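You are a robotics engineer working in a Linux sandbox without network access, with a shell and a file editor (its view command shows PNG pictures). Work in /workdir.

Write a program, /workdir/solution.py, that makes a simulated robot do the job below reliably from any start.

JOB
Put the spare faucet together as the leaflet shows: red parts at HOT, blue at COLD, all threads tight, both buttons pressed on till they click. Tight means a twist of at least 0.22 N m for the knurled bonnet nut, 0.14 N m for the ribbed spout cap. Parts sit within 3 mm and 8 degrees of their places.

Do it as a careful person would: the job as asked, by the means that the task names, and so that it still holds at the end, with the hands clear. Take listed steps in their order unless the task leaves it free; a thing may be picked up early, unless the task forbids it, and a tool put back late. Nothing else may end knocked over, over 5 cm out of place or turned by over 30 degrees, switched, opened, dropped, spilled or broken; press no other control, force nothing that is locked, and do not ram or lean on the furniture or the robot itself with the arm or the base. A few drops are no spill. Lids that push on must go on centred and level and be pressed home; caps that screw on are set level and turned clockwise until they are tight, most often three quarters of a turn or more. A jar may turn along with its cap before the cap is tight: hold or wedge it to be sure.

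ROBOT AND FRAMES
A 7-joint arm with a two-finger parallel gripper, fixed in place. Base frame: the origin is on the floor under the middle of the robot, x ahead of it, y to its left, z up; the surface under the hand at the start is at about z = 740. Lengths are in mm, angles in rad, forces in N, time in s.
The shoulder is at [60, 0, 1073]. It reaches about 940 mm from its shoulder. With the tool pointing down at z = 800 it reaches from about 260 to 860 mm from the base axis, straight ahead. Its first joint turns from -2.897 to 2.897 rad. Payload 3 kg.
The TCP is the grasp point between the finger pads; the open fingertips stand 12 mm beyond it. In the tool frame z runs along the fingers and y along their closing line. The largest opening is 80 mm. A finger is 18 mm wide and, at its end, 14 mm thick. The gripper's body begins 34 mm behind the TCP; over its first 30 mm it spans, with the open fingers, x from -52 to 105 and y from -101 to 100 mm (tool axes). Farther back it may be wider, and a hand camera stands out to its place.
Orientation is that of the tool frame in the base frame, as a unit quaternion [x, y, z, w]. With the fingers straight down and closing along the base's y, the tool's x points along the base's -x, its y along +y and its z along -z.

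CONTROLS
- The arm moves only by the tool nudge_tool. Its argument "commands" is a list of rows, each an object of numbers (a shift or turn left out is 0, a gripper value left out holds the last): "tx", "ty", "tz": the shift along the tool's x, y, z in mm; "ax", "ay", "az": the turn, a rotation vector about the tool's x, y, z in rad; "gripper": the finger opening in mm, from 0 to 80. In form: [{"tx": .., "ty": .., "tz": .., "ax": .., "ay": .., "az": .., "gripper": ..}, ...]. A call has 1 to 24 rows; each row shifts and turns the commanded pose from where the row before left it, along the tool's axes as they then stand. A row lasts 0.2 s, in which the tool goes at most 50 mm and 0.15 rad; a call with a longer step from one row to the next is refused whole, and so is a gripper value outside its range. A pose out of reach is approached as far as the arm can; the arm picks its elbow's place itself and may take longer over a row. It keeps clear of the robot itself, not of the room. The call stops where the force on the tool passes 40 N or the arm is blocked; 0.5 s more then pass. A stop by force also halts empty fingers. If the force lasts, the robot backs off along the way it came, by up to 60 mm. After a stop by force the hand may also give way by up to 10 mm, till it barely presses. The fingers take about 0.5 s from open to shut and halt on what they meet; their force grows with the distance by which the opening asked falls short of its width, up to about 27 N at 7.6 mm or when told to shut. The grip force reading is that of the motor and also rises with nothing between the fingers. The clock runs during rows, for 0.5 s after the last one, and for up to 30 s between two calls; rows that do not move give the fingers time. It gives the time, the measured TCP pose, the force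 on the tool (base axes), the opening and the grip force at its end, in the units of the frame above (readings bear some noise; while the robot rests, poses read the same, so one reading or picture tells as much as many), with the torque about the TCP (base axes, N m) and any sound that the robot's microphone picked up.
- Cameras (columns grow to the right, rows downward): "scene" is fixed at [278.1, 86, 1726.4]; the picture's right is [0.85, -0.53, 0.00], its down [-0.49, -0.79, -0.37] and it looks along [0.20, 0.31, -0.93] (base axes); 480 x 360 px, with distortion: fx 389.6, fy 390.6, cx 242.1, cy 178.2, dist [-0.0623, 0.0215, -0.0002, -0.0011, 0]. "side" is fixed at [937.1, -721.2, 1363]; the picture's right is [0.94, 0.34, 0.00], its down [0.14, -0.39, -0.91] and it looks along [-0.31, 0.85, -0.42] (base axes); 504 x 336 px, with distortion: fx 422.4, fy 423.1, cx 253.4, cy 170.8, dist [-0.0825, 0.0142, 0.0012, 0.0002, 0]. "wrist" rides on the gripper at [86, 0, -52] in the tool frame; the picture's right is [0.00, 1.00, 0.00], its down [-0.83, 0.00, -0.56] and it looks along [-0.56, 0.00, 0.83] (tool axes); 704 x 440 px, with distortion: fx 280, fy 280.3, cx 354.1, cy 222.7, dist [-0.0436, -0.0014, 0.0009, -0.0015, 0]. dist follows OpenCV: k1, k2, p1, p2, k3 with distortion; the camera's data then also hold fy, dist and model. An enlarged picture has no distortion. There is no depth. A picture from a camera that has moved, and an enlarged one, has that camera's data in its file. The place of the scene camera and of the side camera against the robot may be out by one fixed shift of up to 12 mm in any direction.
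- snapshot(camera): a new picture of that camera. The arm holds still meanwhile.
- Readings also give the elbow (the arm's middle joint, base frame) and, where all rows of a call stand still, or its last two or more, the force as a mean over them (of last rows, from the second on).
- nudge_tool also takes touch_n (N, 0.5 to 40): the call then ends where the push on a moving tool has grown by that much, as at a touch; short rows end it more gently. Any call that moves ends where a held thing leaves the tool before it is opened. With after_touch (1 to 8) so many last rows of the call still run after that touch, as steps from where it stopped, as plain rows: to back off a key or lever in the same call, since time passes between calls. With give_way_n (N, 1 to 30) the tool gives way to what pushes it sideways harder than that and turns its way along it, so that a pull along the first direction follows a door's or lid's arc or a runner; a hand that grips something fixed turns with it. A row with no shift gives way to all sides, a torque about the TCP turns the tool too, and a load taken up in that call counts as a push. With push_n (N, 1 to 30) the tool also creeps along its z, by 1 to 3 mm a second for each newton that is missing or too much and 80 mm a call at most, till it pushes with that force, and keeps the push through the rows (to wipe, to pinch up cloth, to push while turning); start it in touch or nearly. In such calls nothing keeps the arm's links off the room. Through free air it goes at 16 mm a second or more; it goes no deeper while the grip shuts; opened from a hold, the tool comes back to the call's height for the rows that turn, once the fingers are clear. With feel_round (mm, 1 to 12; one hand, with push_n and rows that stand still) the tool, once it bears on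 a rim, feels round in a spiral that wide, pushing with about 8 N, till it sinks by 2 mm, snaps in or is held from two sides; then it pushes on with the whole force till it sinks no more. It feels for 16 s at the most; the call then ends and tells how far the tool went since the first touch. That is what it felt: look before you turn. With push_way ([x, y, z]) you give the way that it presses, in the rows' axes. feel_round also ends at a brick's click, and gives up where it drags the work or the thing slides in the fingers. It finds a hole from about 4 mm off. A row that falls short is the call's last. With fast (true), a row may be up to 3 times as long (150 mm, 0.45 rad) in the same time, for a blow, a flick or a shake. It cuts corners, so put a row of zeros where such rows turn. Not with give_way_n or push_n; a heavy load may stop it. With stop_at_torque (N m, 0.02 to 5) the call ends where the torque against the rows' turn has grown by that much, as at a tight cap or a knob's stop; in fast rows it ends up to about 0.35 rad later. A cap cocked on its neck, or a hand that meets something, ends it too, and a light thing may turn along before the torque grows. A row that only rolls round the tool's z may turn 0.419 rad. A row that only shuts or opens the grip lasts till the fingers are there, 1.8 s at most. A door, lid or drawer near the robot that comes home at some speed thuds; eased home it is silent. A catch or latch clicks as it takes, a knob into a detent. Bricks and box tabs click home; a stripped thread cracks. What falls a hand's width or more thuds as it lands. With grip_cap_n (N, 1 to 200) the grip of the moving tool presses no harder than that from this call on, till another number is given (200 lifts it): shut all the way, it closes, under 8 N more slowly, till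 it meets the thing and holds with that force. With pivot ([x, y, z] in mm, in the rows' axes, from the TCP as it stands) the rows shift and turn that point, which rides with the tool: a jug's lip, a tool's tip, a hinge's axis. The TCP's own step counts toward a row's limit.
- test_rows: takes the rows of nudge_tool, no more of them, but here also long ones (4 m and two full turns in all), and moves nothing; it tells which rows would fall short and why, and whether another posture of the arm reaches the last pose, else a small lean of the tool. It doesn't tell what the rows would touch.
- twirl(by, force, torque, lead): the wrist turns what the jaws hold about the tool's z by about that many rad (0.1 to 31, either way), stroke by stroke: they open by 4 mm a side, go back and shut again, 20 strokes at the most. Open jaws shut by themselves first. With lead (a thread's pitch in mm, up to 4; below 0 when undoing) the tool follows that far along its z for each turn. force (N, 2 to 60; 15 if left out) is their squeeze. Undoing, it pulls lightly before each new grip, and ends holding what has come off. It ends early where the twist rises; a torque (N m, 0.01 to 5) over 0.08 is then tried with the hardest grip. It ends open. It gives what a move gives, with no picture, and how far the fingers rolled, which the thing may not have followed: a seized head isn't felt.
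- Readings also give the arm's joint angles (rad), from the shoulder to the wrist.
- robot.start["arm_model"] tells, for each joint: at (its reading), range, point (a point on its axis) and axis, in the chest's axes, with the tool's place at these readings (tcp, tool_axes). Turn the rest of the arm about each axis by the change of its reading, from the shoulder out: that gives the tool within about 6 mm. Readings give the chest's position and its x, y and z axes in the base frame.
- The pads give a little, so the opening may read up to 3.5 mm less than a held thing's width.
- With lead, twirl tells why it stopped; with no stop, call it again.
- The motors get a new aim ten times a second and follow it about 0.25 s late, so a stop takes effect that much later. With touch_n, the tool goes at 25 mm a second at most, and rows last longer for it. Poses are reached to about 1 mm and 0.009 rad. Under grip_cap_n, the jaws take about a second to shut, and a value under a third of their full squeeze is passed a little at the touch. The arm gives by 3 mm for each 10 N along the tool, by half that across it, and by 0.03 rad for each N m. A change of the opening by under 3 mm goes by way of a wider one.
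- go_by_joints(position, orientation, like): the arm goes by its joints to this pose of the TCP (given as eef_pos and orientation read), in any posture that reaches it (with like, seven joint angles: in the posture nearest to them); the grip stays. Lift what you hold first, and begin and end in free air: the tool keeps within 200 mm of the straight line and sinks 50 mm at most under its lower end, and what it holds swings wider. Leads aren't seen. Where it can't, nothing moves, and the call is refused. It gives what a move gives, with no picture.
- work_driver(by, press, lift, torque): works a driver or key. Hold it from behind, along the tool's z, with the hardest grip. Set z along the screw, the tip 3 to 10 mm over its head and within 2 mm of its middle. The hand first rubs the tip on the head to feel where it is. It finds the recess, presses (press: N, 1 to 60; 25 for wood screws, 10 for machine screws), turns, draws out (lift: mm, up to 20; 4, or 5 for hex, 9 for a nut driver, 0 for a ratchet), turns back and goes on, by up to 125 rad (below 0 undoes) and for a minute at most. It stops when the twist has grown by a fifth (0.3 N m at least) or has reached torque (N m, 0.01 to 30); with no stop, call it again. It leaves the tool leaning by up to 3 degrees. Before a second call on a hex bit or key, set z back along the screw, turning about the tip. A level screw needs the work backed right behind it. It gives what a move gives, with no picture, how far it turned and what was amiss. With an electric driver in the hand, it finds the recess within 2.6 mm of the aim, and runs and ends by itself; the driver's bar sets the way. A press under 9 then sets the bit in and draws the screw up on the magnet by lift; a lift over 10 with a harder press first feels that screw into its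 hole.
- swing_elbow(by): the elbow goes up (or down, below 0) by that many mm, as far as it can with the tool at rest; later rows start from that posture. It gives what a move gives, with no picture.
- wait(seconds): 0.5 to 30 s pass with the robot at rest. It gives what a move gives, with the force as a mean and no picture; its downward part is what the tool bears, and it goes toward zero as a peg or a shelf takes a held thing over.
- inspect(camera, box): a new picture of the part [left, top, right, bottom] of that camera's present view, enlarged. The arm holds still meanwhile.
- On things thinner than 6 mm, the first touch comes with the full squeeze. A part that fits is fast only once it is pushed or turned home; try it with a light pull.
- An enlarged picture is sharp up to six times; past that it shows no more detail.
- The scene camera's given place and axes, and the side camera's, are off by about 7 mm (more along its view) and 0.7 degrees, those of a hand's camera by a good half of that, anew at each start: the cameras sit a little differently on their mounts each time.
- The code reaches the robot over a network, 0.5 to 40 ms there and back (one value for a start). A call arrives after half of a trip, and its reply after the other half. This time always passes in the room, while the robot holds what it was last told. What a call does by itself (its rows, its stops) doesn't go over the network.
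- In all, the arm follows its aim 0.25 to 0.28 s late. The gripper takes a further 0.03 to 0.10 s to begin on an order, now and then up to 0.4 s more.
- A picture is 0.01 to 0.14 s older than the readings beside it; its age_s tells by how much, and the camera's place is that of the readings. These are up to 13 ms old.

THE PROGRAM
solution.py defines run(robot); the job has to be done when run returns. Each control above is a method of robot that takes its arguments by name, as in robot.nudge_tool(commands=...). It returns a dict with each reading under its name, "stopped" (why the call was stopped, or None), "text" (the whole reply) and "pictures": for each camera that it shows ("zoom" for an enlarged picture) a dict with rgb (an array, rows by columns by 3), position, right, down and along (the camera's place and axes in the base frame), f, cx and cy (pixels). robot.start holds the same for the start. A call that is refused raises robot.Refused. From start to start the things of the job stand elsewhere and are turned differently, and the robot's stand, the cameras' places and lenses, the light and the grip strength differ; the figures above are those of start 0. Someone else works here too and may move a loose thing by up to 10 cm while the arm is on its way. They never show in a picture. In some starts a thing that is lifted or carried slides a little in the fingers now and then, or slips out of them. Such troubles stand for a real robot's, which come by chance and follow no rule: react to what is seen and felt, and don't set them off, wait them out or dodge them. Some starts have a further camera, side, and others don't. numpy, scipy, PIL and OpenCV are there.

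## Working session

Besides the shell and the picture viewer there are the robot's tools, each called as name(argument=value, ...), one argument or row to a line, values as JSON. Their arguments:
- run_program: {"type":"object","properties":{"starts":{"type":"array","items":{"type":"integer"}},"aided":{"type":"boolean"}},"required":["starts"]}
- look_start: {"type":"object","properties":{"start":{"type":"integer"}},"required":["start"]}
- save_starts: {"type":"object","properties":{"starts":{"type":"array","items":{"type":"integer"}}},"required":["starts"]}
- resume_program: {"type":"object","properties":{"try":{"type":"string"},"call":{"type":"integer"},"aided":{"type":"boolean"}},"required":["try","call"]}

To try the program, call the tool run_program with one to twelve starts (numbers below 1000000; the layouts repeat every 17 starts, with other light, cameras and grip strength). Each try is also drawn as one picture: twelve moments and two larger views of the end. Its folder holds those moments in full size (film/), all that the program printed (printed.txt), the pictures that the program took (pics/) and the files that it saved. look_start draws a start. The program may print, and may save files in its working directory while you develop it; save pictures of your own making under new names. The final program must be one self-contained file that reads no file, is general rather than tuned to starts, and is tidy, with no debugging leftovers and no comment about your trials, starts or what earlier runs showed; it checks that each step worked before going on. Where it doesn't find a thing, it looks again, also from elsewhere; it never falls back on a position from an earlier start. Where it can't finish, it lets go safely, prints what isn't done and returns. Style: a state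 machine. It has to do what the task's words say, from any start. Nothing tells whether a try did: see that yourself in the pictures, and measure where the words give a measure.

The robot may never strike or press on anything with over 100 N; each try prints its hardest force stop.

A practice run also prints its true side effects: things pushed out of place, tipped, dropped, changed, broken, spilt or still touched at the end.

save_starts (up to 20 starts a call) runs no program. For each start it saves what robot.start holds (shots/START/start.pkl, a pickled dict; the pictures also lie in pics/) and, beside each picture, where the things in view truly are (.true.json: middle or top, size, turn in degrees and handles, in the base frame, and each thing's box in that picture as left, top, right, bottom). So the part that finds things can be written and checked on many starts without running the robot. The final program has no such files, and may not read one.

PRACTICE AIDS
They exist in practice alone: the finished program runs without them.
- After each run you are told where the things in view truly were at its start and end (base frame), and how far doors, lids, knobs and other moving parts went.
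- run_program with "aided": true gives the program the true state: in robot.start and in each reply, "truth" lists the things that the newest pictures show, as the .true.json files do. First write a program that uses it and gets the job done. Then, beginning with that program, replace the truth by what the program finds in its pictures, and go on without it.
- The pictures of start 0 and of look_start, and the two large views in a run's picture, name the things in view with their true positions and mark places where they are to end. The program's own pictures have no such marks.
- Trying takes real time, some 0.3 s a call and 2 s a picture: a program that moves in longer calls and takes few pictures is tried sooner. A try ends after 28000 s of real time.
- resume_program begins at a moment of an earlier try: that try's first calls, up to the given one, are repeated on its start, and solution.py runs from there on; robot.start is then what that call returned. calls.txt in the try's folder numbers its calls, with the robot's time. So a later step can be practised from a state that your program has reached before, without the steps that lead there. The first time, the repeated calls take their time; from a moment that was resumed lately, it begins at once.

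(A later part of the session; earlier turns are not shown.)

```bash
cd /workdir && cat src/70_job.py
```

```text
# ------------------------------------------------------------------- the job

class State(Enum):
    FIND_FAUCET = auto()
    SURVEY = auto()
    CALIBRATE = auto()
    CHOOSE = auto()
    SEARCH = auto()
    LOCATE = auto()
    PLAN = auto()
    APPROACH = auto()
    GRASP = auto()
    PARK = auto()
    CARRY = auto()
    INSERT = auto()
    CHECK = auto()
    RETAKE = auto()
    SCREW = auto()
    PRESS = auto()
    NEXT_STEP = auto()
    AIM_SPOUT = auto()
    RECOVER = auto()
    WITHDRAW = auto()
    DONE = auto()


HOT, MIDDLE, COLD = 1, 0, -1
POSTS = {HOT: "HOT", MIDDLE: "middle", COLD: "COLD"}
LEAFLET = [(RUBBER_SEAT, HOT), (RUBBER_SEAT, COLD), (CARTRIDGES[RED], HOT), (CARTRIDGES[BLUE], COLD),
           (BONNET_NUT, HOT), (BONNET_NUT, COLD), (CHROME_BELL, HOT), (CHROME_BELL, COLD),
           (ACRYLIC_KNOB, HOT), (ACRYLIC_KNOB, COLD), (BUTTONS[RED], HOT), (BUTTONS[BLUE], COLD),
           (BRASS_DIVERTER, MIDDLE), (NYLON_RING, MIDDLE), (SWING_SPOUT, MIDDLE), (SPOUT_CAP, MIDDLE)]
TIGHT = {BONNET_NUT: 0.22, SPOUT_CAP: 0.14}
THREAD_LEAD = 1.4
PATIENCE = 8


class Job:
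    """The state machine: each state is the method of the same name, and returns the next state."""

    def __init__(self, robot):
        self.robot, self.bench = robot, Bench(robot)
        self.arm = self.bench.arm
        self.steps = list(LEAFLET)
        self.hot_side, self.stems = 1, {}
        self.part = self.grip = self.goal = self.lost_at = None
        self.holding = self.parks = False
        self.resume = State.FIND_FAUCET
        self.tries, self.faults = Counter(), []

    def run(self):
        state = self.resume
        while state is not State.DONE:
            self.tries[state] += 1
            try:
                state = getattr(self, state.name.lower())()
            except (Trouble, self.robot.Refused) as trouble:
                print(f"{state.name}: {trouble}")
                state = State.DONE if state is State.WITHDRAW else State.RECOVER
            if state is not State.DONE and (self.tries[State.RECOVER] > PATIENCE or self.tries[state] > 2 * PATIENCE):
                state = State.WITHDRAW
        undone = self.faults + [f"{kind.name} on the {POSTS[post]} post" for kind, post in self.steps]
        print("Not done: " + "; ".join(undone) if undone else "The faucet is put together.")

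    @property
    def kind(self):
        return self.steps[0][0]

    @property
    def wanted(self):
        return Counter(kind for kind, _ in self.steps)

    def post(self, which):
        return self.bench.body @ pose((0, which * self.hot_side * VALVE_SPAN, 0))

    @property
    def seat(self):
        """The pose, on the table under this step's post, of the part as it has to be turned."""
        kind, which = self.steps[0]
        return self.post(which) @ spin(self.stems[which] if kind is ACRYLIC_KNOB else np.pi)

    @property
    def load(self):
        return carry(self.grip.held, self.part.kind.shape.hull)

    # ---- getting to know the table

    def find_faucet(self):
        bench, arm, sightings = self.bench, self.arm, []
        bench.go(raised(arm.aim, max(0, TABLE + 330 - arm.aim[2, 3])))
        for name in ("scene", "wrist"):
            picture = self.robot.snapshot(camera=name)["pictures"][name]
            camera = arm.camera if name == "wrist" else Camera()
            camera.balance(picture["rgb"])
            sightings.append(spot_body(View(picture, camera)))
        sightings = sorted((sighting for sighting in sightings if sighting[1] > 0.03), key=lambda s: -s[1])
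        if not sightings:
            bench.go(tool_pose(SHOULDER + 420 * level(bearing(arm.aim[:3, 3]) / 2), attitude(arm.aim)[1]))
            raise Trouble("the faucet is not in sight")
        bench.body = sightings[(self.tries[State.FIND_FAUCET] - 1) % len(sightings)][0]
        bench.view_from_above(carry(bench.body, (-70, 0, 0)), 400, squarely=4)
        view = arm.snapshot()
        arm.camera.balance(view.rgb)
        body, self.hot_side = body_by_dots(arm.look(carry(bench.body, 30 * UP), 150), bench.body)
        if body is None:
            raise Trouble("the faucet's red and blue dots are not where it seemed to be")
        bench.body = body
        bench.draw_chart([view])
        return State.SURVEY

    def survey(self):
        self.resume = State.SURVEY
        self.bench.draw_chart(self.bench.survey())
        return State.CALIBRATE

    def calibrate(self):
        bench, views = self.bench, []
        tops = [carry(self.post(which), VALVE_TOP * UP) for which in (HOT, COLD)]
        for turn, slant in ((2.6, 0.05), (1.2, 0.45), (0, 0.85), (-1.1, 0.45)):
            if bench.view_about(carry(bench.body, (-20, 0, 45)), 200, bench.ahead + turn, slant):
                views += [self.arm.look(top - 20 * UP - 18 * bench.body[:3, 0], 48) for top in tops]
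        for top in tops:
            views += bench.look_round(top, 150, 30, 0.55)
        if len(views) < 6:
            raise Trouble("there is no room to look at the faucet")
        bench.body = calibrate(views, bench.body, self.hot_side)
        if likeness(views, BODY, bench.body) < 0.5:
            raise Trouble("the close pictures of the faucet do not agree")
        bench.draw_chart([])
        bench.take_stock(bench.charted[1:], self.wanted)
        return State.CHOOSE

    # ---- getting hold of a part

    def choose(self):
        self.resume = State.CHOOSE
        self.bench.unwind()
        parts = [part for part in self.bench.loose if part.kind is self.kind]
        if not parts or self.lost_at is not None:
            return State.SEARCH
        self.part = max(parts, key=lambda part: self.bench.trust(part) - 0.1 * part.tilt)
        return State.LOCATE

    def search(self):
        """Looks round the place where a part went missing, or else over more and more of the table."""
        bench = self.bench
        if self.lost_at is not None:
            target, self.lost_at = np.array([*self.lost_at[:2], bench.floor]), None
            bench.take_stock(bench.look_round(target, 290, 150, 0.2), self.wanted, self.part.kind)
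            return State.CHOOSE
        self.tries[State.SURVEY] += 1
        rounds = self.tries[State.SURVEY]
        if rounds > 4:
            print(f"SEARCH: no {self.kind.name} is to be found")
            return State.WITHDRAW
        views = bench.survey(340 + 60 * rounds, 240 - 20 * rounds)
        bench.draw_chart(views)
        bench.take_stock(views, self.wanted, self.kind)
        return State.CHOOSE

    def lose_part(self):
        self.bench.loose.remove(self.part)
        self.lost_at = self.part.middle
        return State.SEARCH

    def locate(self):
        """Makes sure of a part, and of how it lies, from close by."""
        bench, part = self.bench, self.part
        size, others = part.kind.shape.size, bench.things(part)
        views = bench.look_round(part.middle, 150 + size, size + 14, 0.42)
        if distance_to(bench.chart.walls()[:1], part.middle[None], 150) < 150:
            bench.draw_chart([self.arm.snapshot()])
        seen = find_again(views, part, bench.floor, others)
        if seen.score < SURE:
            bench.mirages.append(part)
            return self.lose_part()
        part.frame, part.score = seen.frame, seen.score
        if part.kind.ways == 4:
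            part.frame = quarter_turn(views, KNOB if part.kind is ACRYLIC_KNOB else STEM, part.frame, others)
        return State.PLAN

    def plan(self):
        """Takes the part to fit it; or else to set it down handier; or else moves what is in its way."""
        part = self.part
        neighbours = sorted((other for other in self.bench.loose if other is not part), key=part.gap_to)
        if not neighbours or part.gap_to(neighbours[0]) > 1.5 or neighbours[0].middle[2] < part.middle[2] + 5:
            planner = Planner(self.bench, part)
            self.grip = planner.to_fit(self.seat) if part.kind is self.kind else None
            self.parks = self.grip is None
            self.grip = self.grip or planner.to_park()
            if self.grip:
                return State.APPROACH
        if not neighbours or part.gap_to(neighbours[0]) > 45:
            raise Trouble(f"there is no way to take the {part.kind.name}")
        self.part = neighbours[0]
        return State.LOCATE

    def approach(self):
        bench, part = self.bench, self.part
        tool = self.grip.tool_at(part.frame)
        bench.travel(backed(tool, HOVER), gap=self.grip.opening)
        near = carry(self.grip.held, part.kind.shape.hull)
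        bench.go(backed(tool, FINGERTIP + 8 - near[abs(near[:, 0]) < 25, 2].min()), step=20, settle=1)
        seen = find_again([self.look_at(part.kind, part.frame)], part, bench.floor, bench.things(part), shifted=True)
        if seen.score < SURE - 0.12:
            bench.go(backed(tool, HOVER))
            return self.lose_part()
        moved = np.linalg.norm(seen.middle - part.middle)
        if moved > 2.5:
            bench.go(backed(tool, HOVER))
            part.frame = seen.frame
            return State.LOCATE
        return State.GRASP

    def close_on(self, tool):
        """Goes gently along the fingers to a pose, and shuts them on the part."""
        arm, name = self.arm, self.part.kind.name
        arm.trim(backed(tool, (tool[:3, 3] - arm.tool[:3, 3]) @ tool[:3, 2]), within=1.0)
        if arm.move(tool, step=5, touch_n=5) or arm.trim(tool):
            raise Trouble(f"the fingers met something beside the {name}")
        arm.grip(0)
        if abs(arm.gap + 1 - self.grip.width) > 3.5:
            raise Trouble(f"the fingers did not close on the {name}")
        self.holding = True

    def grasp(self):
        bench, part, grip = self.bench, self.part, self.grip
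        tool = raised(grip.tool_at(part.frame), TABLE - bench.floor)
        bench.bad_grasps.append(tool)
        self.close_on(tool)
        bench.bad_grasps.pop()
        bench.loose.remove(part)
        view = self.look_at(part.kind, part.frame)
        held = inverse(view.tool) @ part.frame
        held = pose((0, -carry(held, carry(inverse(grip.held), np.zeros(3)))[1], 0)) @ held
        grip.held = inverse(view.tool) @ fit([view], part.kind.shape, view.tool @ held, JUST_TAKEN, 2.0,
                                             bench.things(), axes=backed(view.tool, -PAD_MIDDLE))
        bench.go(backed(tool, 10), backed(tool, HOVER), step=20)
        return State.PARK if self.parks else State.CARRY

    def look_at(self, kind, frame):
        """A close picture of a part; of the spout, of its hub and the tube next to it."""
        if kind is SWING_SPOUT:
            return self.arm.look(carry(frame, (10, 0, 18)), 42)
        return self.arm.look(carry(frame, kind.shape.middle), kind.shape.size + 8)

    def look_in_hand(self):
        """Sees whether the part has slid in the fingers, and by how much."""
        kind, grip = self.part.kind, self.grip
        if self.arm.gap < 2:
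            raise Trouble(f"the {kind.name} has slipped out of the fingers")
        view = self.look_at(kind, self.arm.tool @ grip.held)
        before = view.tool @ grip.held
        self.part.frame = find_in_hand(view, kind, before, self.bench.things())
        grip.held = inverse(view.tool) @ self.part.frame
        return np.linalg.norm(carry(self.part.frame, kind.shape.hull) - carry(before, kind.shape.hull), axis=1).max()

    def let_go(self, distance):
        self.arm.grip(self.arm.gap + 9)
        self.holding = False
        self.bench.go(backed(self.arm.aim, 8), backed(self.arm.aim, distance), step=20, settle=1)

    def park(self):
        """Sets the held part down in the open, as upright as the hand can."""
        bench, part = self.bench, self.part
        self.look_in_hand()
        goal = Planner(bench, part).parking(self.grip)[0]
        if goal is None:
            raise Trouble(f"there is no free place for the {part.kind.name}")
        tool = raised(self.grip.tool_at(goal), TABLE - bench.floor)
        bench.travel(backed(tool, HOVER), self.load)
        bench.go(raised(tool, 15), step=15)
        self.arm.move(tool, step=2, touch_n=3)
        self.let_go(HOVER)
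        part.frame = goal
        if part.tilt < 0.6:
            upright = swing(goal[:3, :3] @ part.kind.up, UP) @ pose(turn=goal[:3, :3])
            part.frame = laid(part.kind.shape, upright, np.array([*part.middle[:2], bench.floor]))
        bench.loose.append(part)
        bench.take_stock(bench.look_round(part.middle, 260, 60 + part.kind.shape.size, 0.25), self.wanted, part.kind)
        return State.CHOOSE

    # ---- putting it on

    def carry(self):
        self.goal = Planner(self.bench, self.part).seating(self.grip, self.seat)[0]
        if self.goal is None or lean_of(self.grip.tool_at(self.goal)) > 0.7:
            return State.PARK
        self.bench.travel(self.tool_over(self.kind.meets + 30), self.load)
        self.bench.go(self.tool_over(self.kind.meets + 12), step=10)
        return State.CARRY if self.look_in_hand() > 4 else State.INSERT

    def tool_over(self, height):
        """The tool pose that has the held part on its post's axis at this height."""
        return self.grip.tool_at(raised(self.goal, height))

    @property
    def depth(self):
        """The height of the held part's underside over the table."""
        return (self.arm.tool @ self.grip.held)[2, 3] - self.bench.floor

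    def insert(self):
        arm, kind = self.arm, self.kind
        self.bench.go(self.tool_over(kind.meets + 4), step=5)
        arm.trim(self.tool_over(kind.meets + 4), within=0.35)
        arm.move(self.tool_over(max(kind.lands, kind.entered - 8) - 2), step=2.5, touch_n=6)
        if self.depth > kind.entered:
            down = [float(v) for v in -arm.tool[2, :3]]
            arm.nudge([{}] * 3, push_n=8, feel_round=3, push_way=down)
            arm.move(raised(arm.aim, kind.lands - 2 - self.depth), step=2.5, touch_n=6)
        if self.depth > kind.entered:
            self.bench.go(raised(arm.aim, kind.meets + 30 - self.depth), step=10)
            print(f"INSERT: the {kind.name} did not go on")
            return State.CARRY if self.tries[State.INSERT] % 2 and self.look_in_hand() > 0 else State.PARK
        self.resume = State.CHECK
        self.let_go(45)
        return State.CHECK

    def height_seen(self):
        """The height at which new pictures show this step's part on its post, or None if they don't."""
        bench, kind = self.bench, self.kind
        frame = raised(self.goal, kind.home)
        views = [] if kind is RUBBER_SEAT else [self.look_at(kind, frame)]
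        self.part = find_on_post(views, kind, frame, bench.things())
        if self.part.score < SURE:
            middle = carry(frame, kind.shape.middle * UP)
            views = bench.look_round(middle, 185, min(kind.shape.size + 15, 50), 0.1 if kind is RUBBER_SEAT else 0.45)
            self.part = find_on_post(views, kind, frame, bench.things())
        return self.part.frame[2, 3] - bench.floor if self.part.score > SURE - 0.1 else None

    def check(self):
        """Sees whether the part is on its post and has gone down as far as it should."""
        height = self.height_seen()
        if height is None:
            print(f"CHECK: the {self.kind.name} is not on its post")
            self.lost_at = self.seat[:3, 3]
            return State.SEARCH
        if height > self.kind.lands + 2:
            print(f"CHECK: the {self.kind.name} sits too high")
            return State.RETAKE
        if self.kind in TIGHT:
            return State.SCREW
        return State.PRESS if self.kind in BUTTONS.values() else State.NEXT_STEP

    def retake(self):
        """Takes a part that is stuck on its post, and draws it off."""
        bench, arm = self.bench, self.arm
        tool = raised(self.grip.tool_at(self.part.frame), TABLE - bench.floor)
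        bench.travel(backed(tool, HOVER), gap=self.grip.width + 14)
        self.close_on(tool)
        bench.go(self.tool_over(self.kind.meets + 30), step=5)
        return State.CARRY

    def screw(self):
        """Turns the nut or cap down, stroke by stroke, then tightens it slowly against the torque reading."""
        bench, arm, kind = self.bench, self.arm, self.kind
        hold, foot = kind.holds[0], self.seat[:3, 3] * (1, 1, 0) + TABLE * UP

        def tool(twist, height):
            return tool_pose(foot + (height + hold.at[2] + PAD_MIDDLE) * UP, bearing(foot) + twist)

        def turn(angle, step, torque):
            row = {"az": step, "tz": step * THREAD_LEAD / (2 * np.pi)}
            stopped = arm.nudge([row] * int(angle / step), stop_at_torque=torque)
            arm.grip(hold.width + 9)
            if stopped and "torque" not in stopped:
                raise Trouble(f"the {kind.name} could not be turned ({stopped})")
            return bool(stopped)

        def take(height):
            back = attitude(tool(first, height))[1] - attitude(arm.aim)[1]
            count = int(np.ceil(abs(back) / 0.4))
            arm.nudge([{"az": float(-back / count)} for _ in range(count)])
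            bench.go(tool(first, height), step=10)
            arm.trim(tool(first, height))
            arm.grip(0)
            if abs(arm.gap + 1 - hold.width) > 3.5:
                raise Trouble(f"the {kind.name} is not on its post")

        twists = np.arange(*TWIST_RANGE, 0.15)[1:]
        clear = [in_reach(at) and bench.room.clearance([at], hold.width + 9, bench.things()) > 1
                 for at in (tool(twist, kind.home) for twist in twists)]
        last, first = twists[blobs_of(np.array([clear]))[0][[0, -1], 1]]
        bench.travel(tool(first, kind.lands + 45), gap=hold.width + 9)
        height = kind.lands
        for _ in range(int(40 / (first - last))):
            take(height)
            if turn(first - last, 0.3, 0.11) and height < kind.home + 2.2:
                break
            height = max(height - (first - twist_of(arm.tool)) * THREAD_LEAD / (2 * np.pi), kind.home)
        reached = 0.0
        for torque in (0.3, 0.3, 0.26, 0.235, TIGHT[kind] + 0.02):
            if reached <= torque:
                take(kind.home)
                reached = max(reached, torque * turn(0.73, 0.03, torque))
        bench.go(backed(arm.aim, 45), step=20, settle=1)
        self.height_seen()
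        if reached < TIGHT[kind]:
            self.faults.append(f"the {kind.name} on the {POSTS[self.steps[0][1]]} post is not tight")
        return State.NEXT_STEP

    def press(self):
        """Presses the button on with the shut fingertips till it clicks."""
        bench, arm, kind = self.bench, self.arm, self.kind
        top = self.seat[:3, 3] * (1, 1, 0) + (TABLE + kind.home + 14 + FINGERTIP) * UP
        tools = [tool_pose(top, bearing(top) + twist) for twist in np.arange(*TWIST_RANGE, 0.25)]
        tool = best_of([(bench.turning(tool), tool) for tool in tools if in_reach(tool)],
                       lambda tool: bench.room.clearance([raised(tool, 8)], 0, bench.things()))
        bench.travel(raised(tool, 35), gap=0)
        arm.sounds.clear()
        for force in (25, 34):
            bench.go(raised(tool, 7), step=10)
            arm.trim(raised(tool, 7))
            arm.move(raised(tool, -14), step=1, touch_n=force)
            if arm.sounds:
                break
        bench.go(raised(tool, 35), step=10)
        arm.grip(40)
        self.height_seen()
        if not arm.sounds:
            self.faults.append(f"the {kind.name} did not click")
        return State.NEXT_STEP

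    def next_step(self):
        bench = self.bench
        if self.kind is BONNET_NUT:
            stem = raised(self.post(self.steps[0][1]), CARTRIDGES[RED].home)
            views = bench.look_round(carry(stem, STEM.middle), 135, 18, 0.5)
            self.stems[self.steps[0][1]] = heading(quarter_turn(views, STEM, stem, ())[:3, 0]) - bench.ahead
        bench.fitted.append(Part(self.kind, raised(self.goal, self.kind.home)))
        self.steps.pop(0)
        self.tries.clear()
        return State.CHOOSE if self.steps else State.AIM_SPOUT

    def aim_spout(self):
        """Swings the spout back to the labels' side if it has turned along with its cap."""
        bench, arm = self.bench, self.arm
        self.resume = State.AIM_SPOUT
        self.part = next(part for part in bench.fitted if part.kind is SWING_SPOUT)
        home = raised(self.post(MIDDLE) @ spin(np.pi), SWING_SPOUT.home)
        bench.view_from_above(carry(home, (40, 0, 30)), 260)
        self.part.frame = find_swung(arm.snapshot(), home, bench.things(self.part))
        swung = turn_of(inverse(home) @ self.part.frame)[2]
        if abs(swung) < 0.02:
            return State.WITHDRAW
        planner = Planner(bench, self.part)
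        self.grip = best_of([(cost + planner.awkwardness(grasp), grasp)
                             for cost, grasp in grasps_of(self.part, TUBE_HOLDS[-2])
                             if in_reach(grasp.tool_at(home))], planner.room_for_hand)
        if self.grip is None:
            raise Trouble("there is no way to take the spout")
        bench.travel(backed(self.grip.tool_at(self.part.frame), HOVER), gap=self.grip.opening)
        self.close_on(self.grip.tool_at(self.part.frame))
        self.holding = False
        bench.go(*(self.grip.tool_at(home @ spin(np.sign(swung) * angle))
                   for angle in spaced(0, abs(swung), 0.04)[::-1]), settle=1)
        arm.trim(self.grip.tool_at(home))
        self.let_go(HOVER)
        return State.AIM_SPOUT

    # ---- when something goes wrong, and at the end

    def recover(self):
        """Frees the hand, sees whether it still holds its part, and takes the job up from there."""
        arm = self.arm
        arm.call("wait", seconds=0.5)
        if self.holding and arm.gap < 2:
            self.holding, self.lost_at, self.resume = False, arm.tool[:3, 3], State.CHOOSE
        if not self.holding:
            arm.grip(arm.gap + 9)
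        arm.move(backed(arm.aim, np.clip(TABLE + 170 - arm.tool[2, 3], 1, 100)), step=5, touch_n=15)
        if self.bench.chart:
            self.bench.unwind(self.load if self.holding else NO_POINTS)
        return State.PARK if self.holding else self.resume

    def withdraw(self):
        """Sets down what the hand may still hold, and takes the hand out of the way."""
        arm = self.arm
        if self.holding:
            arm.move(raised(arm.aim, TABLE - arm.aim[2, 3]), step=5, touch_n=3)
        self.let_go(HOVER)
        if self.bench.chart:
            self.bench.view_from_above(carry(self.bench.body, (-120, 0, 0)), 380)
        return State.DONE


def run(robot):
    Job(robot).run()
```

```bash
cd /workdir && cat src/50_room.py src/60_find.py
```

```text
# ------------------------------------------------------------------ the room

TABLE = 740.0
FAR = 2000.0
WALL_GAP, RAIL_GAP, RAIL_HEIGHT = 19.0, 2.0, 105.0
LEAFLET_SLOPE, LEAFLET_LENGTH = 0.98, 330.0
AMPLE = 10.0


def opened(mask, size):
    return cv2.morphologyEx(mask.astype(np.uint8), cv2.MORPH_OPEN, np.ones((size, size), np.uint8)) > 0


def blobs_of(mask, least=1):
    """The (row, column) lists of a mask's connected parts, the largest first."""
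    _, labels, stats, _ = cv2.connectedComponentsWithStats(mask.astype(np.uint8))
    order = 1 + np.argsort(-stats[1:, cv2.CC_STAT_AREA])
    return [np.argwhere(labels == k) for k in order if stats[k, cv2.CC_STAT_AREA] >= least]


class Chart:
    """A plan of the table round the faucet, as some pictures show it."""

    CELL, HALF = 3.0, 280

    def __init__(self, body, views):
        self.body, self.views = body, views
        steps = self.CELL * np.arange(-self.HALF, self.HALF + 1)
        self.grid = carry(body, lattice(steps, steps, [0])[:, :, 0])
        tints = np.array([view.tints_at(self.grid) for view in views])
        self.bare = np.any([opened(layer, 2) for layer in tints == GREEN], axis=0)
        self.pale = (tints == WHITE).any(0) & ~self.bare
        top = self.place(blobs_of(opened(self.bare, 5))[0])
        self.low, self.high = top.min(0), top.max(0)

    def place(self, cells):
        return (np.asarray(cells, float) - self.HALF) * self.CELL

    def spans(self, points):
        """Which of the points are over the table."""
        local = carry(inverse(self.body), points)[..., :2]
        return np.all((local > self.low) & (local < self.high), axis=-1)

    def walls(self):
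        """All beyond the table counts as a wall with a rail on it, except on the robot's side."""
        span = (-FAR, FAR)
        return [(Shape(Block(xs, ys, (bottom, FAR))), self.body)
                for gap, bottom in ((WALL_GAP, -FAR), (RAIL_GAP, RAIL_HEIGHT))
                for xs, ys in (((self.high[0] + gap, FAR), span),
                               (span, (self.high[1] + gap, FAR)),
                               (span, (-FAR, self.low[1] - gap)))]

    def leaflets(self):
        """Leaflets behind the faucet, known by a long straight foot with table before it and paper beyond."""
        feet = []
        for angle in np.radians(np.arange(-35, 35.1, 1.0)):
            turn = cv2.getRotationMatrix2D((self.HALF, self.HALF), -np.degrees(angle), 1)
            bare, pale = (cv2.warpAffine(layer.astype(np.float32), turn, layer.shape)
                          for layer in (self.bare, self.pale))
            sheet = np.roll(cv2.blur(pale, (15, 21)), -11, 0) > 0.6
            length = (np.roll(bare, 1, 0) * np.roll(pale, -1, 0) * sheet).sum(1) * self.CELL
            for row in np.flatnonzero(length > 130):
                paper = cv2.blur(pale[row + 1:row + 4].mean(0, keepdims=True), (5, 1)) > 0.4
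                run = blobs_of(paper)[0][:, 1]
                feet.append((length[row], angle, self.place(row), self.place([run.min(), run.max()])))
        found = []
        for _, angle, ahead, ends in sorted(feet, key=lambda foot: -foot[0]):
            foot = self.body @ spin(angle) @ pose((ahead, 0, 0))
            middle = carry(foot, (0, ends.mean(), 0))
            if ahead > 60 and ends[1] - ends[0] > 170 and distance_to(found, middle[None]) > 40:
                slope = pose(turn=(0, -LEAFLET_SLOPE, 0))
                sheet = Block((0, LEAFLET_LENGTH), ends, (-6, 0), frame=slope)
                prop = Block((LEAFLET_LENGTH - 6, LEAFLET_LENGTH), ends, (-300, 0), frame=slope)
                found.append((Shape(sheet, prop), foot))
        return found

    def clutter(self, known):
        """Boxes round whatever covers the table and is none of the known things."""
        strange = np.zeros_like(self.bare)
        for view in self.views:
            odd = view.tints != UNSEEN
            for shape, frame in known:
                odd &= ~view.cover(shape, frame, 4)
            strange |= remap(odd.astype(np.uint8), view.project(self.grid), cv2.INTER_NEAREST) > 0
        cells = self.place(np.indices(strange.shape).transpose(1, 2, 0))
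        strange &= ~self.bare & np.all((cells > self.low + 10) & (cells < self.high - 10), axis=2)
        boxes = []
        for blob in blobs_of(opened(strange, 3)):
            middle, sides, angle = cv2.minAreaRect(self.place(blob).astype(np.float32))
            if max(sides) < 300:
                xs, ys = ((-side / 2 - 2, side / 2 + 2) for side in sides)
                box = Shape(Block(xs, ys, (0, np.clip(1.2 * min(sides), 35, 75))))
                boxes.append((box, self.body @ pose((*middle, 0)) @ spin(np.radians(angle))))
        return boxes


def distance_to(things, points, limit=50.0):
    """The least distance, up to a limit, from the points to any of the (shape, pose) pairs."""
    for shape, frame in things:
        near = points[np.linalg.norm(points - carry(frame, shape.middle), axis=1) < shape.size + limit]
        if len(near):
            limit = min(limit, shape.distance(carry(inverse(frame), near)).min())
    return limit


def best_of(options, *clearances):
    """Of (cost, choice) pairs, the choice whose least clearance less its cost is best; None if none is clear."""
    best, top = None, -np.inf
    for cost, choice in sorted(options, key=lambda option: option[0]):
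        spare = AMPLE
        for clearance in clearances:
            if spare > max(top + cost, 0):
                spare = min(spare, clearance(choice))
        if spare > max(top + cost, 0):
            best, top = choice, spare - cost
    return best


class Room:
    """What the arm has to keep clear of, as lists of (shape, pose) pairs."""

    def __init__(self):
        self.furniture, self.clutter = [], []

    def clearance(self, tools, gap, things, load=NO_POINTS, least=0):
        """The room to spare round the hand, and round a load (points in its frame), at these poses."""
        if not all(in_reach(tool, slack=1) for tool in tools):
            return -np.inf
        fingers = np.concatenate([load, *(finger.skin for finger in finger_shapes(round(gap)))])
        spare = AMPLE
        for tool in tools:
            tips, hand = carry(tool, fingers), carry(tool, hand_points())
            if tips[len(load):, 2].min() < TABLE + 1 or hand[:, 2].min() < TABLE + 3:
                return -np.inf
            arm = np.concatenate([tips, hand, carry(wrist_of(tool), FOREARM_POINTS)])
            hand = hand[hand[:, 2] < TABLE + 150]
            spare = min(spare, (distance_to(self.furniture, arm) - 2) / 3,
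                        distance_to(things, tips, 12) - 1, distance_to(things, hand, 14) - 3,
                        max(distance_to(self.clutter, np.concatenate([tips, hand]), AMPLE), 0.1))
            if spare <= least:
                break
        return spare


# ------------------------------------------------------------ finding things

def spot_body(view):
    """The likeliest pose of the faucet in a wide picture: a pale deck on wood on the table; and a score."""
    steps = np.arange(-900, 901, 5.0)
    grid = lattice(steps, steps, [TABLE + 38])[:, :, 0]
    tints = view.tints_at(grid)
    layers = [np.isin(tints, kinds).astype(np.float32) for kinds in ((WHITE, BRASS), (WOOD, BRASS), (GREEN,))]
    near = lattice(*[np.arange(-180, 181, 5.0)] * 2, [0])[:, :, 0]
    best, top = None, 0.0
    for yaw in np.arange(0, np.pi, np.pi / 48):
        across, along, _ = abs(carry(spin(-yaw), near)).transpose(2, 0, 1)
        out = np.maximum(across - 42, along - 135)
        zones = (across < 22) & (along < 120), (out < 0) & (across > 27), (out > 12) & (out < 28)
        score = np.prod([cv2.filter2D(layer, -1, zone / zone.sum(), borderType=cv2.BORDER_CONSTANT)
                         for layer, zone in zip(layers, zones)], axis=0)
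        if score.max() > top:
            at = grid.reshape(-1, 3)[score.argmax()] - 38 * UP
            best, top = pose(at) @ spin(bearing(at) + wrap(yaw - bearing(at), np.pi)), float(score.max())
    return best, top


def dots_in(view, tint):
    """The places of round spots of this tint that are as large as the HOT and COLD dots."""
    places = []
    for blob in blobs_of(opened(view.tints == tint, 2), 20):
        points = view.on_level(blob[:, ::-1], TABLE + DOT_HEIGHT)
        spread = 2 * np.sqrt(abs(np.linalg.eigvalsh(np.cov(points[:, :2].T))))
        if 4.0 < spread[0] and spread[1] < 8.5:
            places.append(points.mean(0))
    return places


def body_by_dots(view, rough):
    """The faucet's pose from its two dots, and the side (1 or -1 along its y) that is HOT."""
    best, least = (None, 0), 70.0
    for red in dots_in(view, RED):
        for blue in dots_in(view, BLUE):
            hot = 1 if (red - blue) @ rough[:3, 1] > 0 else -1
            body = (pose((red + blue) / 2) @ spin(heading(hot * (red - blue)) - np.pi / 2)
                    @ pose((DOT_AHEAD, 0, -DOT_HEIGHT)))
            miss = (0.5 * np.linalg.norm(body[:3, 3] - rough[:3, 3]) + 60 * (1 - tint_share(view, BODY, body))
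                    + 3 * abs(np.linalg.norm(red - blue) - 2 * VALVE_SPAN))
            if miss < least:
                best, least = (body, hot), miss
    return best


def calibrate(views, body, hot):
    """Sets the hand camera's mounting error from close pictures of the faucet; returns the faucet's pose."""
    camera = views[0].camera
    slack = np.array([4, 4, 4, 0.01, 0.01, 0.01, 20, 20, 0.7, 0.05])

    def apply(x):
        x = x * slack
        camera.error = pose(x[:3], x[3:6])
        return pose((*(body[:2, 3] + x[6:8]), TABLE + x[8]), body[:3, :3]) @ spin(x[9])

    def misses(x, marks, error):
        frame = apply(x)
        return np.concatenate([x, *(((view.project(carry(frame, points)) - pixels) * ways).sum(1) / error
                                    for view, points, pixels, ways in marks)])

    x, marks = np.zeros(10), []
    for view in views:
        for tint, side in ((RED, hot), (BLUE, -hot)):
            dot = np.array([-DOT_AHEAD, side * VALVE_SPAN, DOT_HEIGHT])
            marks += [(view, [dot, dot], view.project(place), np.eye(2) / view.scale(place))
                      for place in dots_in(view, tint) if np.linalg.norm(place - carry(body, dot)) < 25]
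    x = least_squares(misses, x, args=(marks, 0.3), loss="soft_l1").x
    for reach in (1.5, 0.8, 0.5):
        frame, marks = apply(x), []
        for view in views:
            points, pixels, normals = view.outline(BODY, frame)
            if len(points):
                scale = view.scale(points.mean(0))
                offsets, clear = view.nearest_edges(pixels, normals, max(reach * scale, 1.3))
                marks.append((view, carry(inverse(frame), points), pixels + offsets[:, None] * normals,
                              normals * clear[:, None] / scale))
        x = least_squares(misses, x, args=(marks, 0.3), loss="cauchy", f_scale=0.6).x
    return apply(x)


@dataclass(eq=False)
class Part:
    """A part that was seen: where it is, and how well the pictures bore that out."""
    kind: Kind
    frame: np.ndarray
    score: float = 1.0

    @property
    def thing(self):
        return self.kind.shape, self.frame

    @property
    def middle(self):
        return carry(self.frame, self.kind.shape.middle)

    @property
    def tilt(self):
        return angle_between(self.frame[:3, :3] @ self.kind.up, UP)

    def stands(self, floor):
        return self.tilt < 0.05 and abs(self.frame[2, 3] - floor) < 1

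    def near(self, other):
        return np.linalg.norm(self.middle - other.middle) < 11

    def gap_to(self, other):
        return distance_to([other.thing], carry(self.frame, self.kind.shape.skin))


def swept(views, kind, frame, shifts, others=()):
    """The part at the one of these shifts where its edges match best."""
    scores = sum(sweep(view, kind.shape, frame, shifts, others) for view in views)
    return Part(kind, pose(shifts[scores.argmax()]) @ frame, scores.max())


def quarter_turn(views, shape, frame, others):
    """A shape with fourfold symmetry, turned about its axis to where its edges match best."""
    frames = [frame @ spin(angle) for angle in np.radians(np.arange(0, 90, 2.5))]
    frame = max(frames, key=lambda at: sum(edge_share(view, shape, at, others) or 0 for view in views))
    return fit(views, shape, frame, (0.5, 0.5, 0, 0, 0, 0.1), 0.6, others)


def laid(shape, turn, place):
    """The pose of a shape that has this turn and lies on a level with its middle over a place."""
    offset = carry(turn, shape.middle) * [1, 1, 0] + UP * carry(turn, shape.hull)[:, 2].min()
    return pose(place - offset) @ turn


def showing(views, shape, frame, most=3):
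    """The views that show a shape best."""
    def merit(view):
        share = view.in_sight(carry(frame, shape.hull[::7]), []).mean()
        return share ** 3 * view.scale(frame[:3, 3]) * unit(view.eye - frame[:3, 3])[2]
    merits = np.array([merit(view) for view in views])
    return [views[k] for k in np.argsort(-merits)[:most] if merits[k] > max(0.3 * merits.max(), 0.2)]


def unexplained(view, tint, known):
    mask = view.tints == tint
    for shape, frame in known:
        mask &= ~view.cover(shape, frame, 0)
    return opened(mask, 2)


def perches(view, mask, kind, chart, known):
    """Places on the table, or on the flat top of a known thing, from which a part could reach into a mask."""
    floor = chart.body[2, 3]
    stride = max(1, round(2 * view.scale(view.on_level(view.extent / 2, floor))))
    near = cv2.dilate(mask[::stride, ::stride], np.ones((int(kind.shape.size) | 1,) * 2, np.uint8))
    pixels, groups = np.argwhere(near)[:, ::-1] * stride, []
    for height in LEVELS:
        places = view.on_level(pixels, floor + height + kind.shape.size) - kind.shape.size * UP
        clear = np.min([shape.distance(carry(inverse(frame), places + 4 * UP)) for shape, frame in known], axis=0)
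        groups.append(places[chart.spans(places) & (clear > 3) & ((clear < 5) | (height == 0))])
    return np.concatenate(groups)[:30000]


def seeds(view, kind, turns, chart, known):
    """Poses with one of these turns at which a part would have its own tint, grouped by place."""
    mask = unexplained(view, kind.tint, known).astype(np.uint8)
    places = perches(view, mask, kind, chart, known)
    frames = [laid(kind.shape, turn, np.zeros(3)) for turn in turns]
    points, normals, tints = kind.shape.spots
    shares = np.zeros((len(turns), len(places) + 1))
    for share, frame in zip(shares, frames if len(places) else ()):
        tops = points[(normals @ frame[2, :3] > 0.6) & (tints == kind.tint)]
        tops = carry(frame, tops[np.linspace(0, len(tops) - 1, 30).astype(int)])
        share[:-1] = remap(mask, view.project(places[:, None] + tops), cv2.INTER_NEAREST).mean(1)
    groups = []
    while len(groups) < (25 if len(turns) == 1 else 8) and shares.max() > 0.4:
        away = np.linalg.norm(places - places[shares.max(0).argmax()], axis=1)
        near = np.flatnonzero(away < 8)
        groups.append([pose(places[near[share[near].argmax()]]) @ frame
                       for share, frame in zip(shares, frames) if share[near].max() > 0.7 * shares.max()])
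        shares[:, np.flatnonzero(away < 14)] = 0
    return groups


def find_round(views, kind, chart, known, fallen=False):
    """All that looks like a part of this round kind, standing or else fallen."""
    turns = [spin(yaw) @ pose(turn=(0, tilt, 0)) for tilt in (kind.tilts[1:] if fallen else [0.0])
             for yaw in (np.arange(24) * np.pi / 12 if np.sin(tilt) > 0.1 else [0.0])]
    shifts, leads = patch(9.0, 0.9), []
    for view in views:
        for frames in seeds(view, kind, turns, chart, known):
            others = [thing for thing in known if distance_to([thing], frames[0][None, :3, 3]) < 45]
            tries = [swept([view], kind, frame, shifts, others) for frame in frames]
            leads += sorted(tries, key=lambda part: -part.score)[:3]
    parts = []
    for lead in sorted(leads, key=lambda part: -part.score)[:18] if fallen else apart(leads, 5.0)[:8]:
        near = showing(views, kind.shape, lead.frame)
        frame = fit(near, kind.shape, lead.frame, LYING if fallen else ON_TABLE, 1.5, known)
        parts.append(Part(kind, frame, likeness(near, kind.shape, frame, known)))
    return parts


def apart(parts, distance):
    """The parts, best first, without those that lie within a distance of a better one."""
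    kept = []
    for part in sorted(parts, key=lambda part: -part.score):
        if all(np.linalg.norm(part.middle - other.middle) > distance for other in kept):
            kept.append(part)
    return kept


def streaks(view, floor, known):
    """The two ends (at about the tube's height) of each long, narrow, pale streak in a picture."""
    scale = view.scale(view.on_level(view.extent / 2, floor + 25))
    depth = cv2.distanceTransform(unexplained(view, WHITE, known).astype(np.uint8), cv2.DIST_L2, 5) / scale
    ridge = (depth > 4) & (depth < 11.5) & (depth > cv2.dilate(depth, np.ones((5, 5), np.uint8)) - 0.9 / scale)
    lines = cv2.HoughLinesP(ridge.astype(np.uint8), 1, np.pi / 360, int(50 * scale), None, 70 * scale, 8 * scale)
    found = []
    for line in () if lines is None else lines:
        start, end = view.on_level(line.reshape(2, 2), floor + 25)
        points = view.on_level(np.argwhere(ridge)[:, ::-1], floor + 25) - (start + end) / 2
        points = points[(np.linalg.norm(np.cross(points, unit(end - start)), axis=1) < 3)
                        & (np.linalg.norm(points, axis=1) < 75)] + (start + end) / 2
        way = np.linalg.svd(points - points.mean(0), full_matrices=False)[2][0]
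        if all(np.linalg.norm(points.mean(0) - other) > 25 for other, _ in found):
            found.append((points.mean(0), way))
    return found


def find_spout(views, floor, known):
    """All that looks like the spout, however it lies: its tube is tried along each pale streak."""
    tube = inverse(pose((TUBE_START + TUBE_END) / 2) @ swing((1, 0, 0), TUBE_END - TUBE_START))
    leads = []
    for view in views:
        for middle, way in streaks(view, floor, known)[:3]:
            ray = unit(view.eye - middle)
            shifts = lattice(np.arange(-24, 25, 1.5), [-1.2, 0, 1.2], np.arange(-12, 33, 6)).reshape(-1, 3)
            shifts = shifts @ np.array([way, unit(np.cross(ray, way)), ray / ray[2]])
            tries = []
            for sign, rise, roll in lattice((-1, 1), (-0.05, 0.12, 0.32), (0, -0.4, 0.4, -1.57, 1.57)).reshape(-1, 3):
                along = unit(sign * way + rise * ray / ray[2])
                frame = (pose(middle) @ spin(heading(along)) @ pose(turn=(0, -np.arcsin(along[2]), 0))
                         @ pose(turn=(roll, 0, 0)) @ tube)
                tries.append(swept([view], SWING_SPOUT, frame, shifts))
            for part in sorted(tries, key=lambda part: -part.score)[:2]:
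                frame = fit([view], SPOUT, part.frame, ANYHOW, 3.0, known)
                leads.append((likeness([view], SPOUT, frame, known), view, frame))
    parts = []
    for _, view, frame in sorted(leads, key=lambda lead: -lead[0])[:4]:
        near = showing(views, SPOUT, frame, 4) or [view]
        middle = frame @ inverse(tube)
        way, ray = middle[:3, 0], unit(view.eye - middle[:3, 3])
        across = unit(np.cross(ray, way))
        shifts = lattice(np.arange(-3, 4, 1.5), [-1, 0, 1], np.arange(-21, 22, 1.5)).reshape(-1, 3) @ [way, across, ray]
        tries = []
        for rise in np.arange(-0.2, 0.21, 0.04):
            tries.append(swept(near, SWING_SPOUT, turned(frame, middle[:3, 3], rise * across), shifts))
        standing = turned(frame, middle[:3, 3], turn_of(swing(frame[:3, :3] @ SWING_SPOUT.up, UP)))
        standing = pose(ray / ray[2] * (floor - carry(standing, SPOUT.hull)[:, 2].min())) @ standing
        for frame in (max(tries, key=lambda part: part.score).frame, fit(near, SPOUT, standing, LYING, 4.0, known)):
            frame = fit(near, SPOUT, fit(near, SPOUT, frame, ANYHOW, 3.0, known), ANYHOW, 1.5, known)
            sunk = floor - carry(frame, SPOUT.hull)[:, 2].min()
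            parts.append(Part(SWING_SPOUT, frame, likeness(near, SPOUT, frame, known) - 0.02 * max(sunk - 2, 0)))
    return parts


def find_again(views, part, floor, others, shifted=False):
    """A part as close pictures show it near its last place; shifted: it keeps its turn and height."""
    kind = part.kind
    if not views:
        return Part(kind, part.frame, 0.0)
    frame, parts = swept(views, kind, part.frame, patch(9.0, 0.7), others).frame, []
    for slack in (ON_TABLE,) if shifted or len(views) < 2 else (ON_TABLE, ANYHOW):
        for reach in (2.0, 1.0):
            frame = fit(views, kind.shape, frame, slack, reach, others)
        parts.append(Part(kind, frame, likeness(views, kind.shape, frame, others)))
    return parts[0] if part.stands(floor) and parts[0].score > parts[-1].score - 0.1 else parts[-1]


def find_in_hand(view, kind, frame, others):
    """The pose of a held part that should be at this pose, but may have slid or swung between the pads."""
    pads = backed(view.tool, -PAD_MIDDLE)
    shifts = patch(9.0, 0.7, pads[:3, [0, 2]].T)
    tries = [swept([view], kind, turned(frame, pads[:3, 3], angle * pads[:3, 1]), shifts, others)
             for angle in np.arange(-0.48, 0.5, 0.08)]
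    starts = [frame, *(part.frame for part in sorted(tries, key=lambda part: -part.score)[:2])]
    fits = [fit([view], kind.shape, start, SLID, 1.5, others, axes=pads, prior=frame) for start in starts]
    shares = [edge_share(view, kind.shape, at, others) or 0.0 for at in (frame, *fits)]
    shares[0] += 0.1
    if max(shares) < 0.3:
        raise Trouble(f"the {kind.name} cannot be made out between the fingers")
    return (frame, *fits)[np.argmax(shares)]


def find_on_post(views, kind, home, others):
    """A part on its post, at the height at which the pictures bear it out best."""
    if not views:
        return Part(kind, home, 0.0)
    parts = []
    for low in np.arange(-1, kind.meets - kind.home + 3, 8):
        frame = swept(views, kind, home, np.arange(low, low + 8, 0.5)[:, None] * UP, others).frame
        slack = (0.15, 0.15, 3, 0, 0, 0.05 * (kind.ways < 24))
        frame = fit(views, kind.shape, frame, slack, 1.2, others, axes=pose(frame[:3, 3]))
        parts.append(Part(kind, frame, likeness(views, kind.shape, frame, others)))
    return max(parts, key=lambda part: part.score)


def find_swung(view, home, others):
    """The pose of the spout on its post, wherever it has swung."""
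    frame = max((home @ spin(angle) for angle in np.arange(-2.5, 2.5, 0.012)),
                key=lambda at: tint_share(view, SPOUT, at) * sweep(view, SPOUT, at, patch(1.0)).max())
    return fit([view], SPOUT, frame, (0.1, 0.1, 0.1, 0, 0, 0.05), 1.5, others, axes=pose(frame[:3, 3]))


def find_rest(views, floor, known):
    """The wooden spout rest as a list of one (shape, pose) pair, or of none."""
    found, top = [], 0.3
    for view in views:
        wood = unexplained(view, WOOD, known).astype(np.uint8)
        for blob in blobs_of(cv2.morphologyEx(opened(wood, 4) * wood, cv2.MORPH_CLOSE, np.ones((35, 35))), 1500)[:3]:
            points = view.on_level(blob[::5, ::-1], floor + 9)
            spread, ways = np.linalg.eigh(np.cov(points[:, :2].T))
            if not (9 ** 2 < spread[0] < 16 ** 2 and 22 ** 2 < spread[1] < 65 ** 2):
                continue
            for yaw in heading(ways[:, 0]) + np.array([0, np.pi]):
                frame = pose(points.mean(0) - 9 * UP) @ spin(yaw)
                shifts = carry(spin(yaw), lattice(np.arange(-5, 6), np.arange(-60, 61), [0]).reshape(-1, 3))
                frame = pose(shifts[sweep(view, SPOUT_REST, frame, shifts).argmax()]) @ frame
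                frame = fit([view], SPOUT_REST, frame, (5, 5, 0, 0, 0, 0.1), 4.0)
                score = likeness(showing(views, SPOUT_REST, frame), SPOUT_REST, frame)
                if score > top:
                    found, top = [(SPOUT_REST, frame)], score
    return found
```

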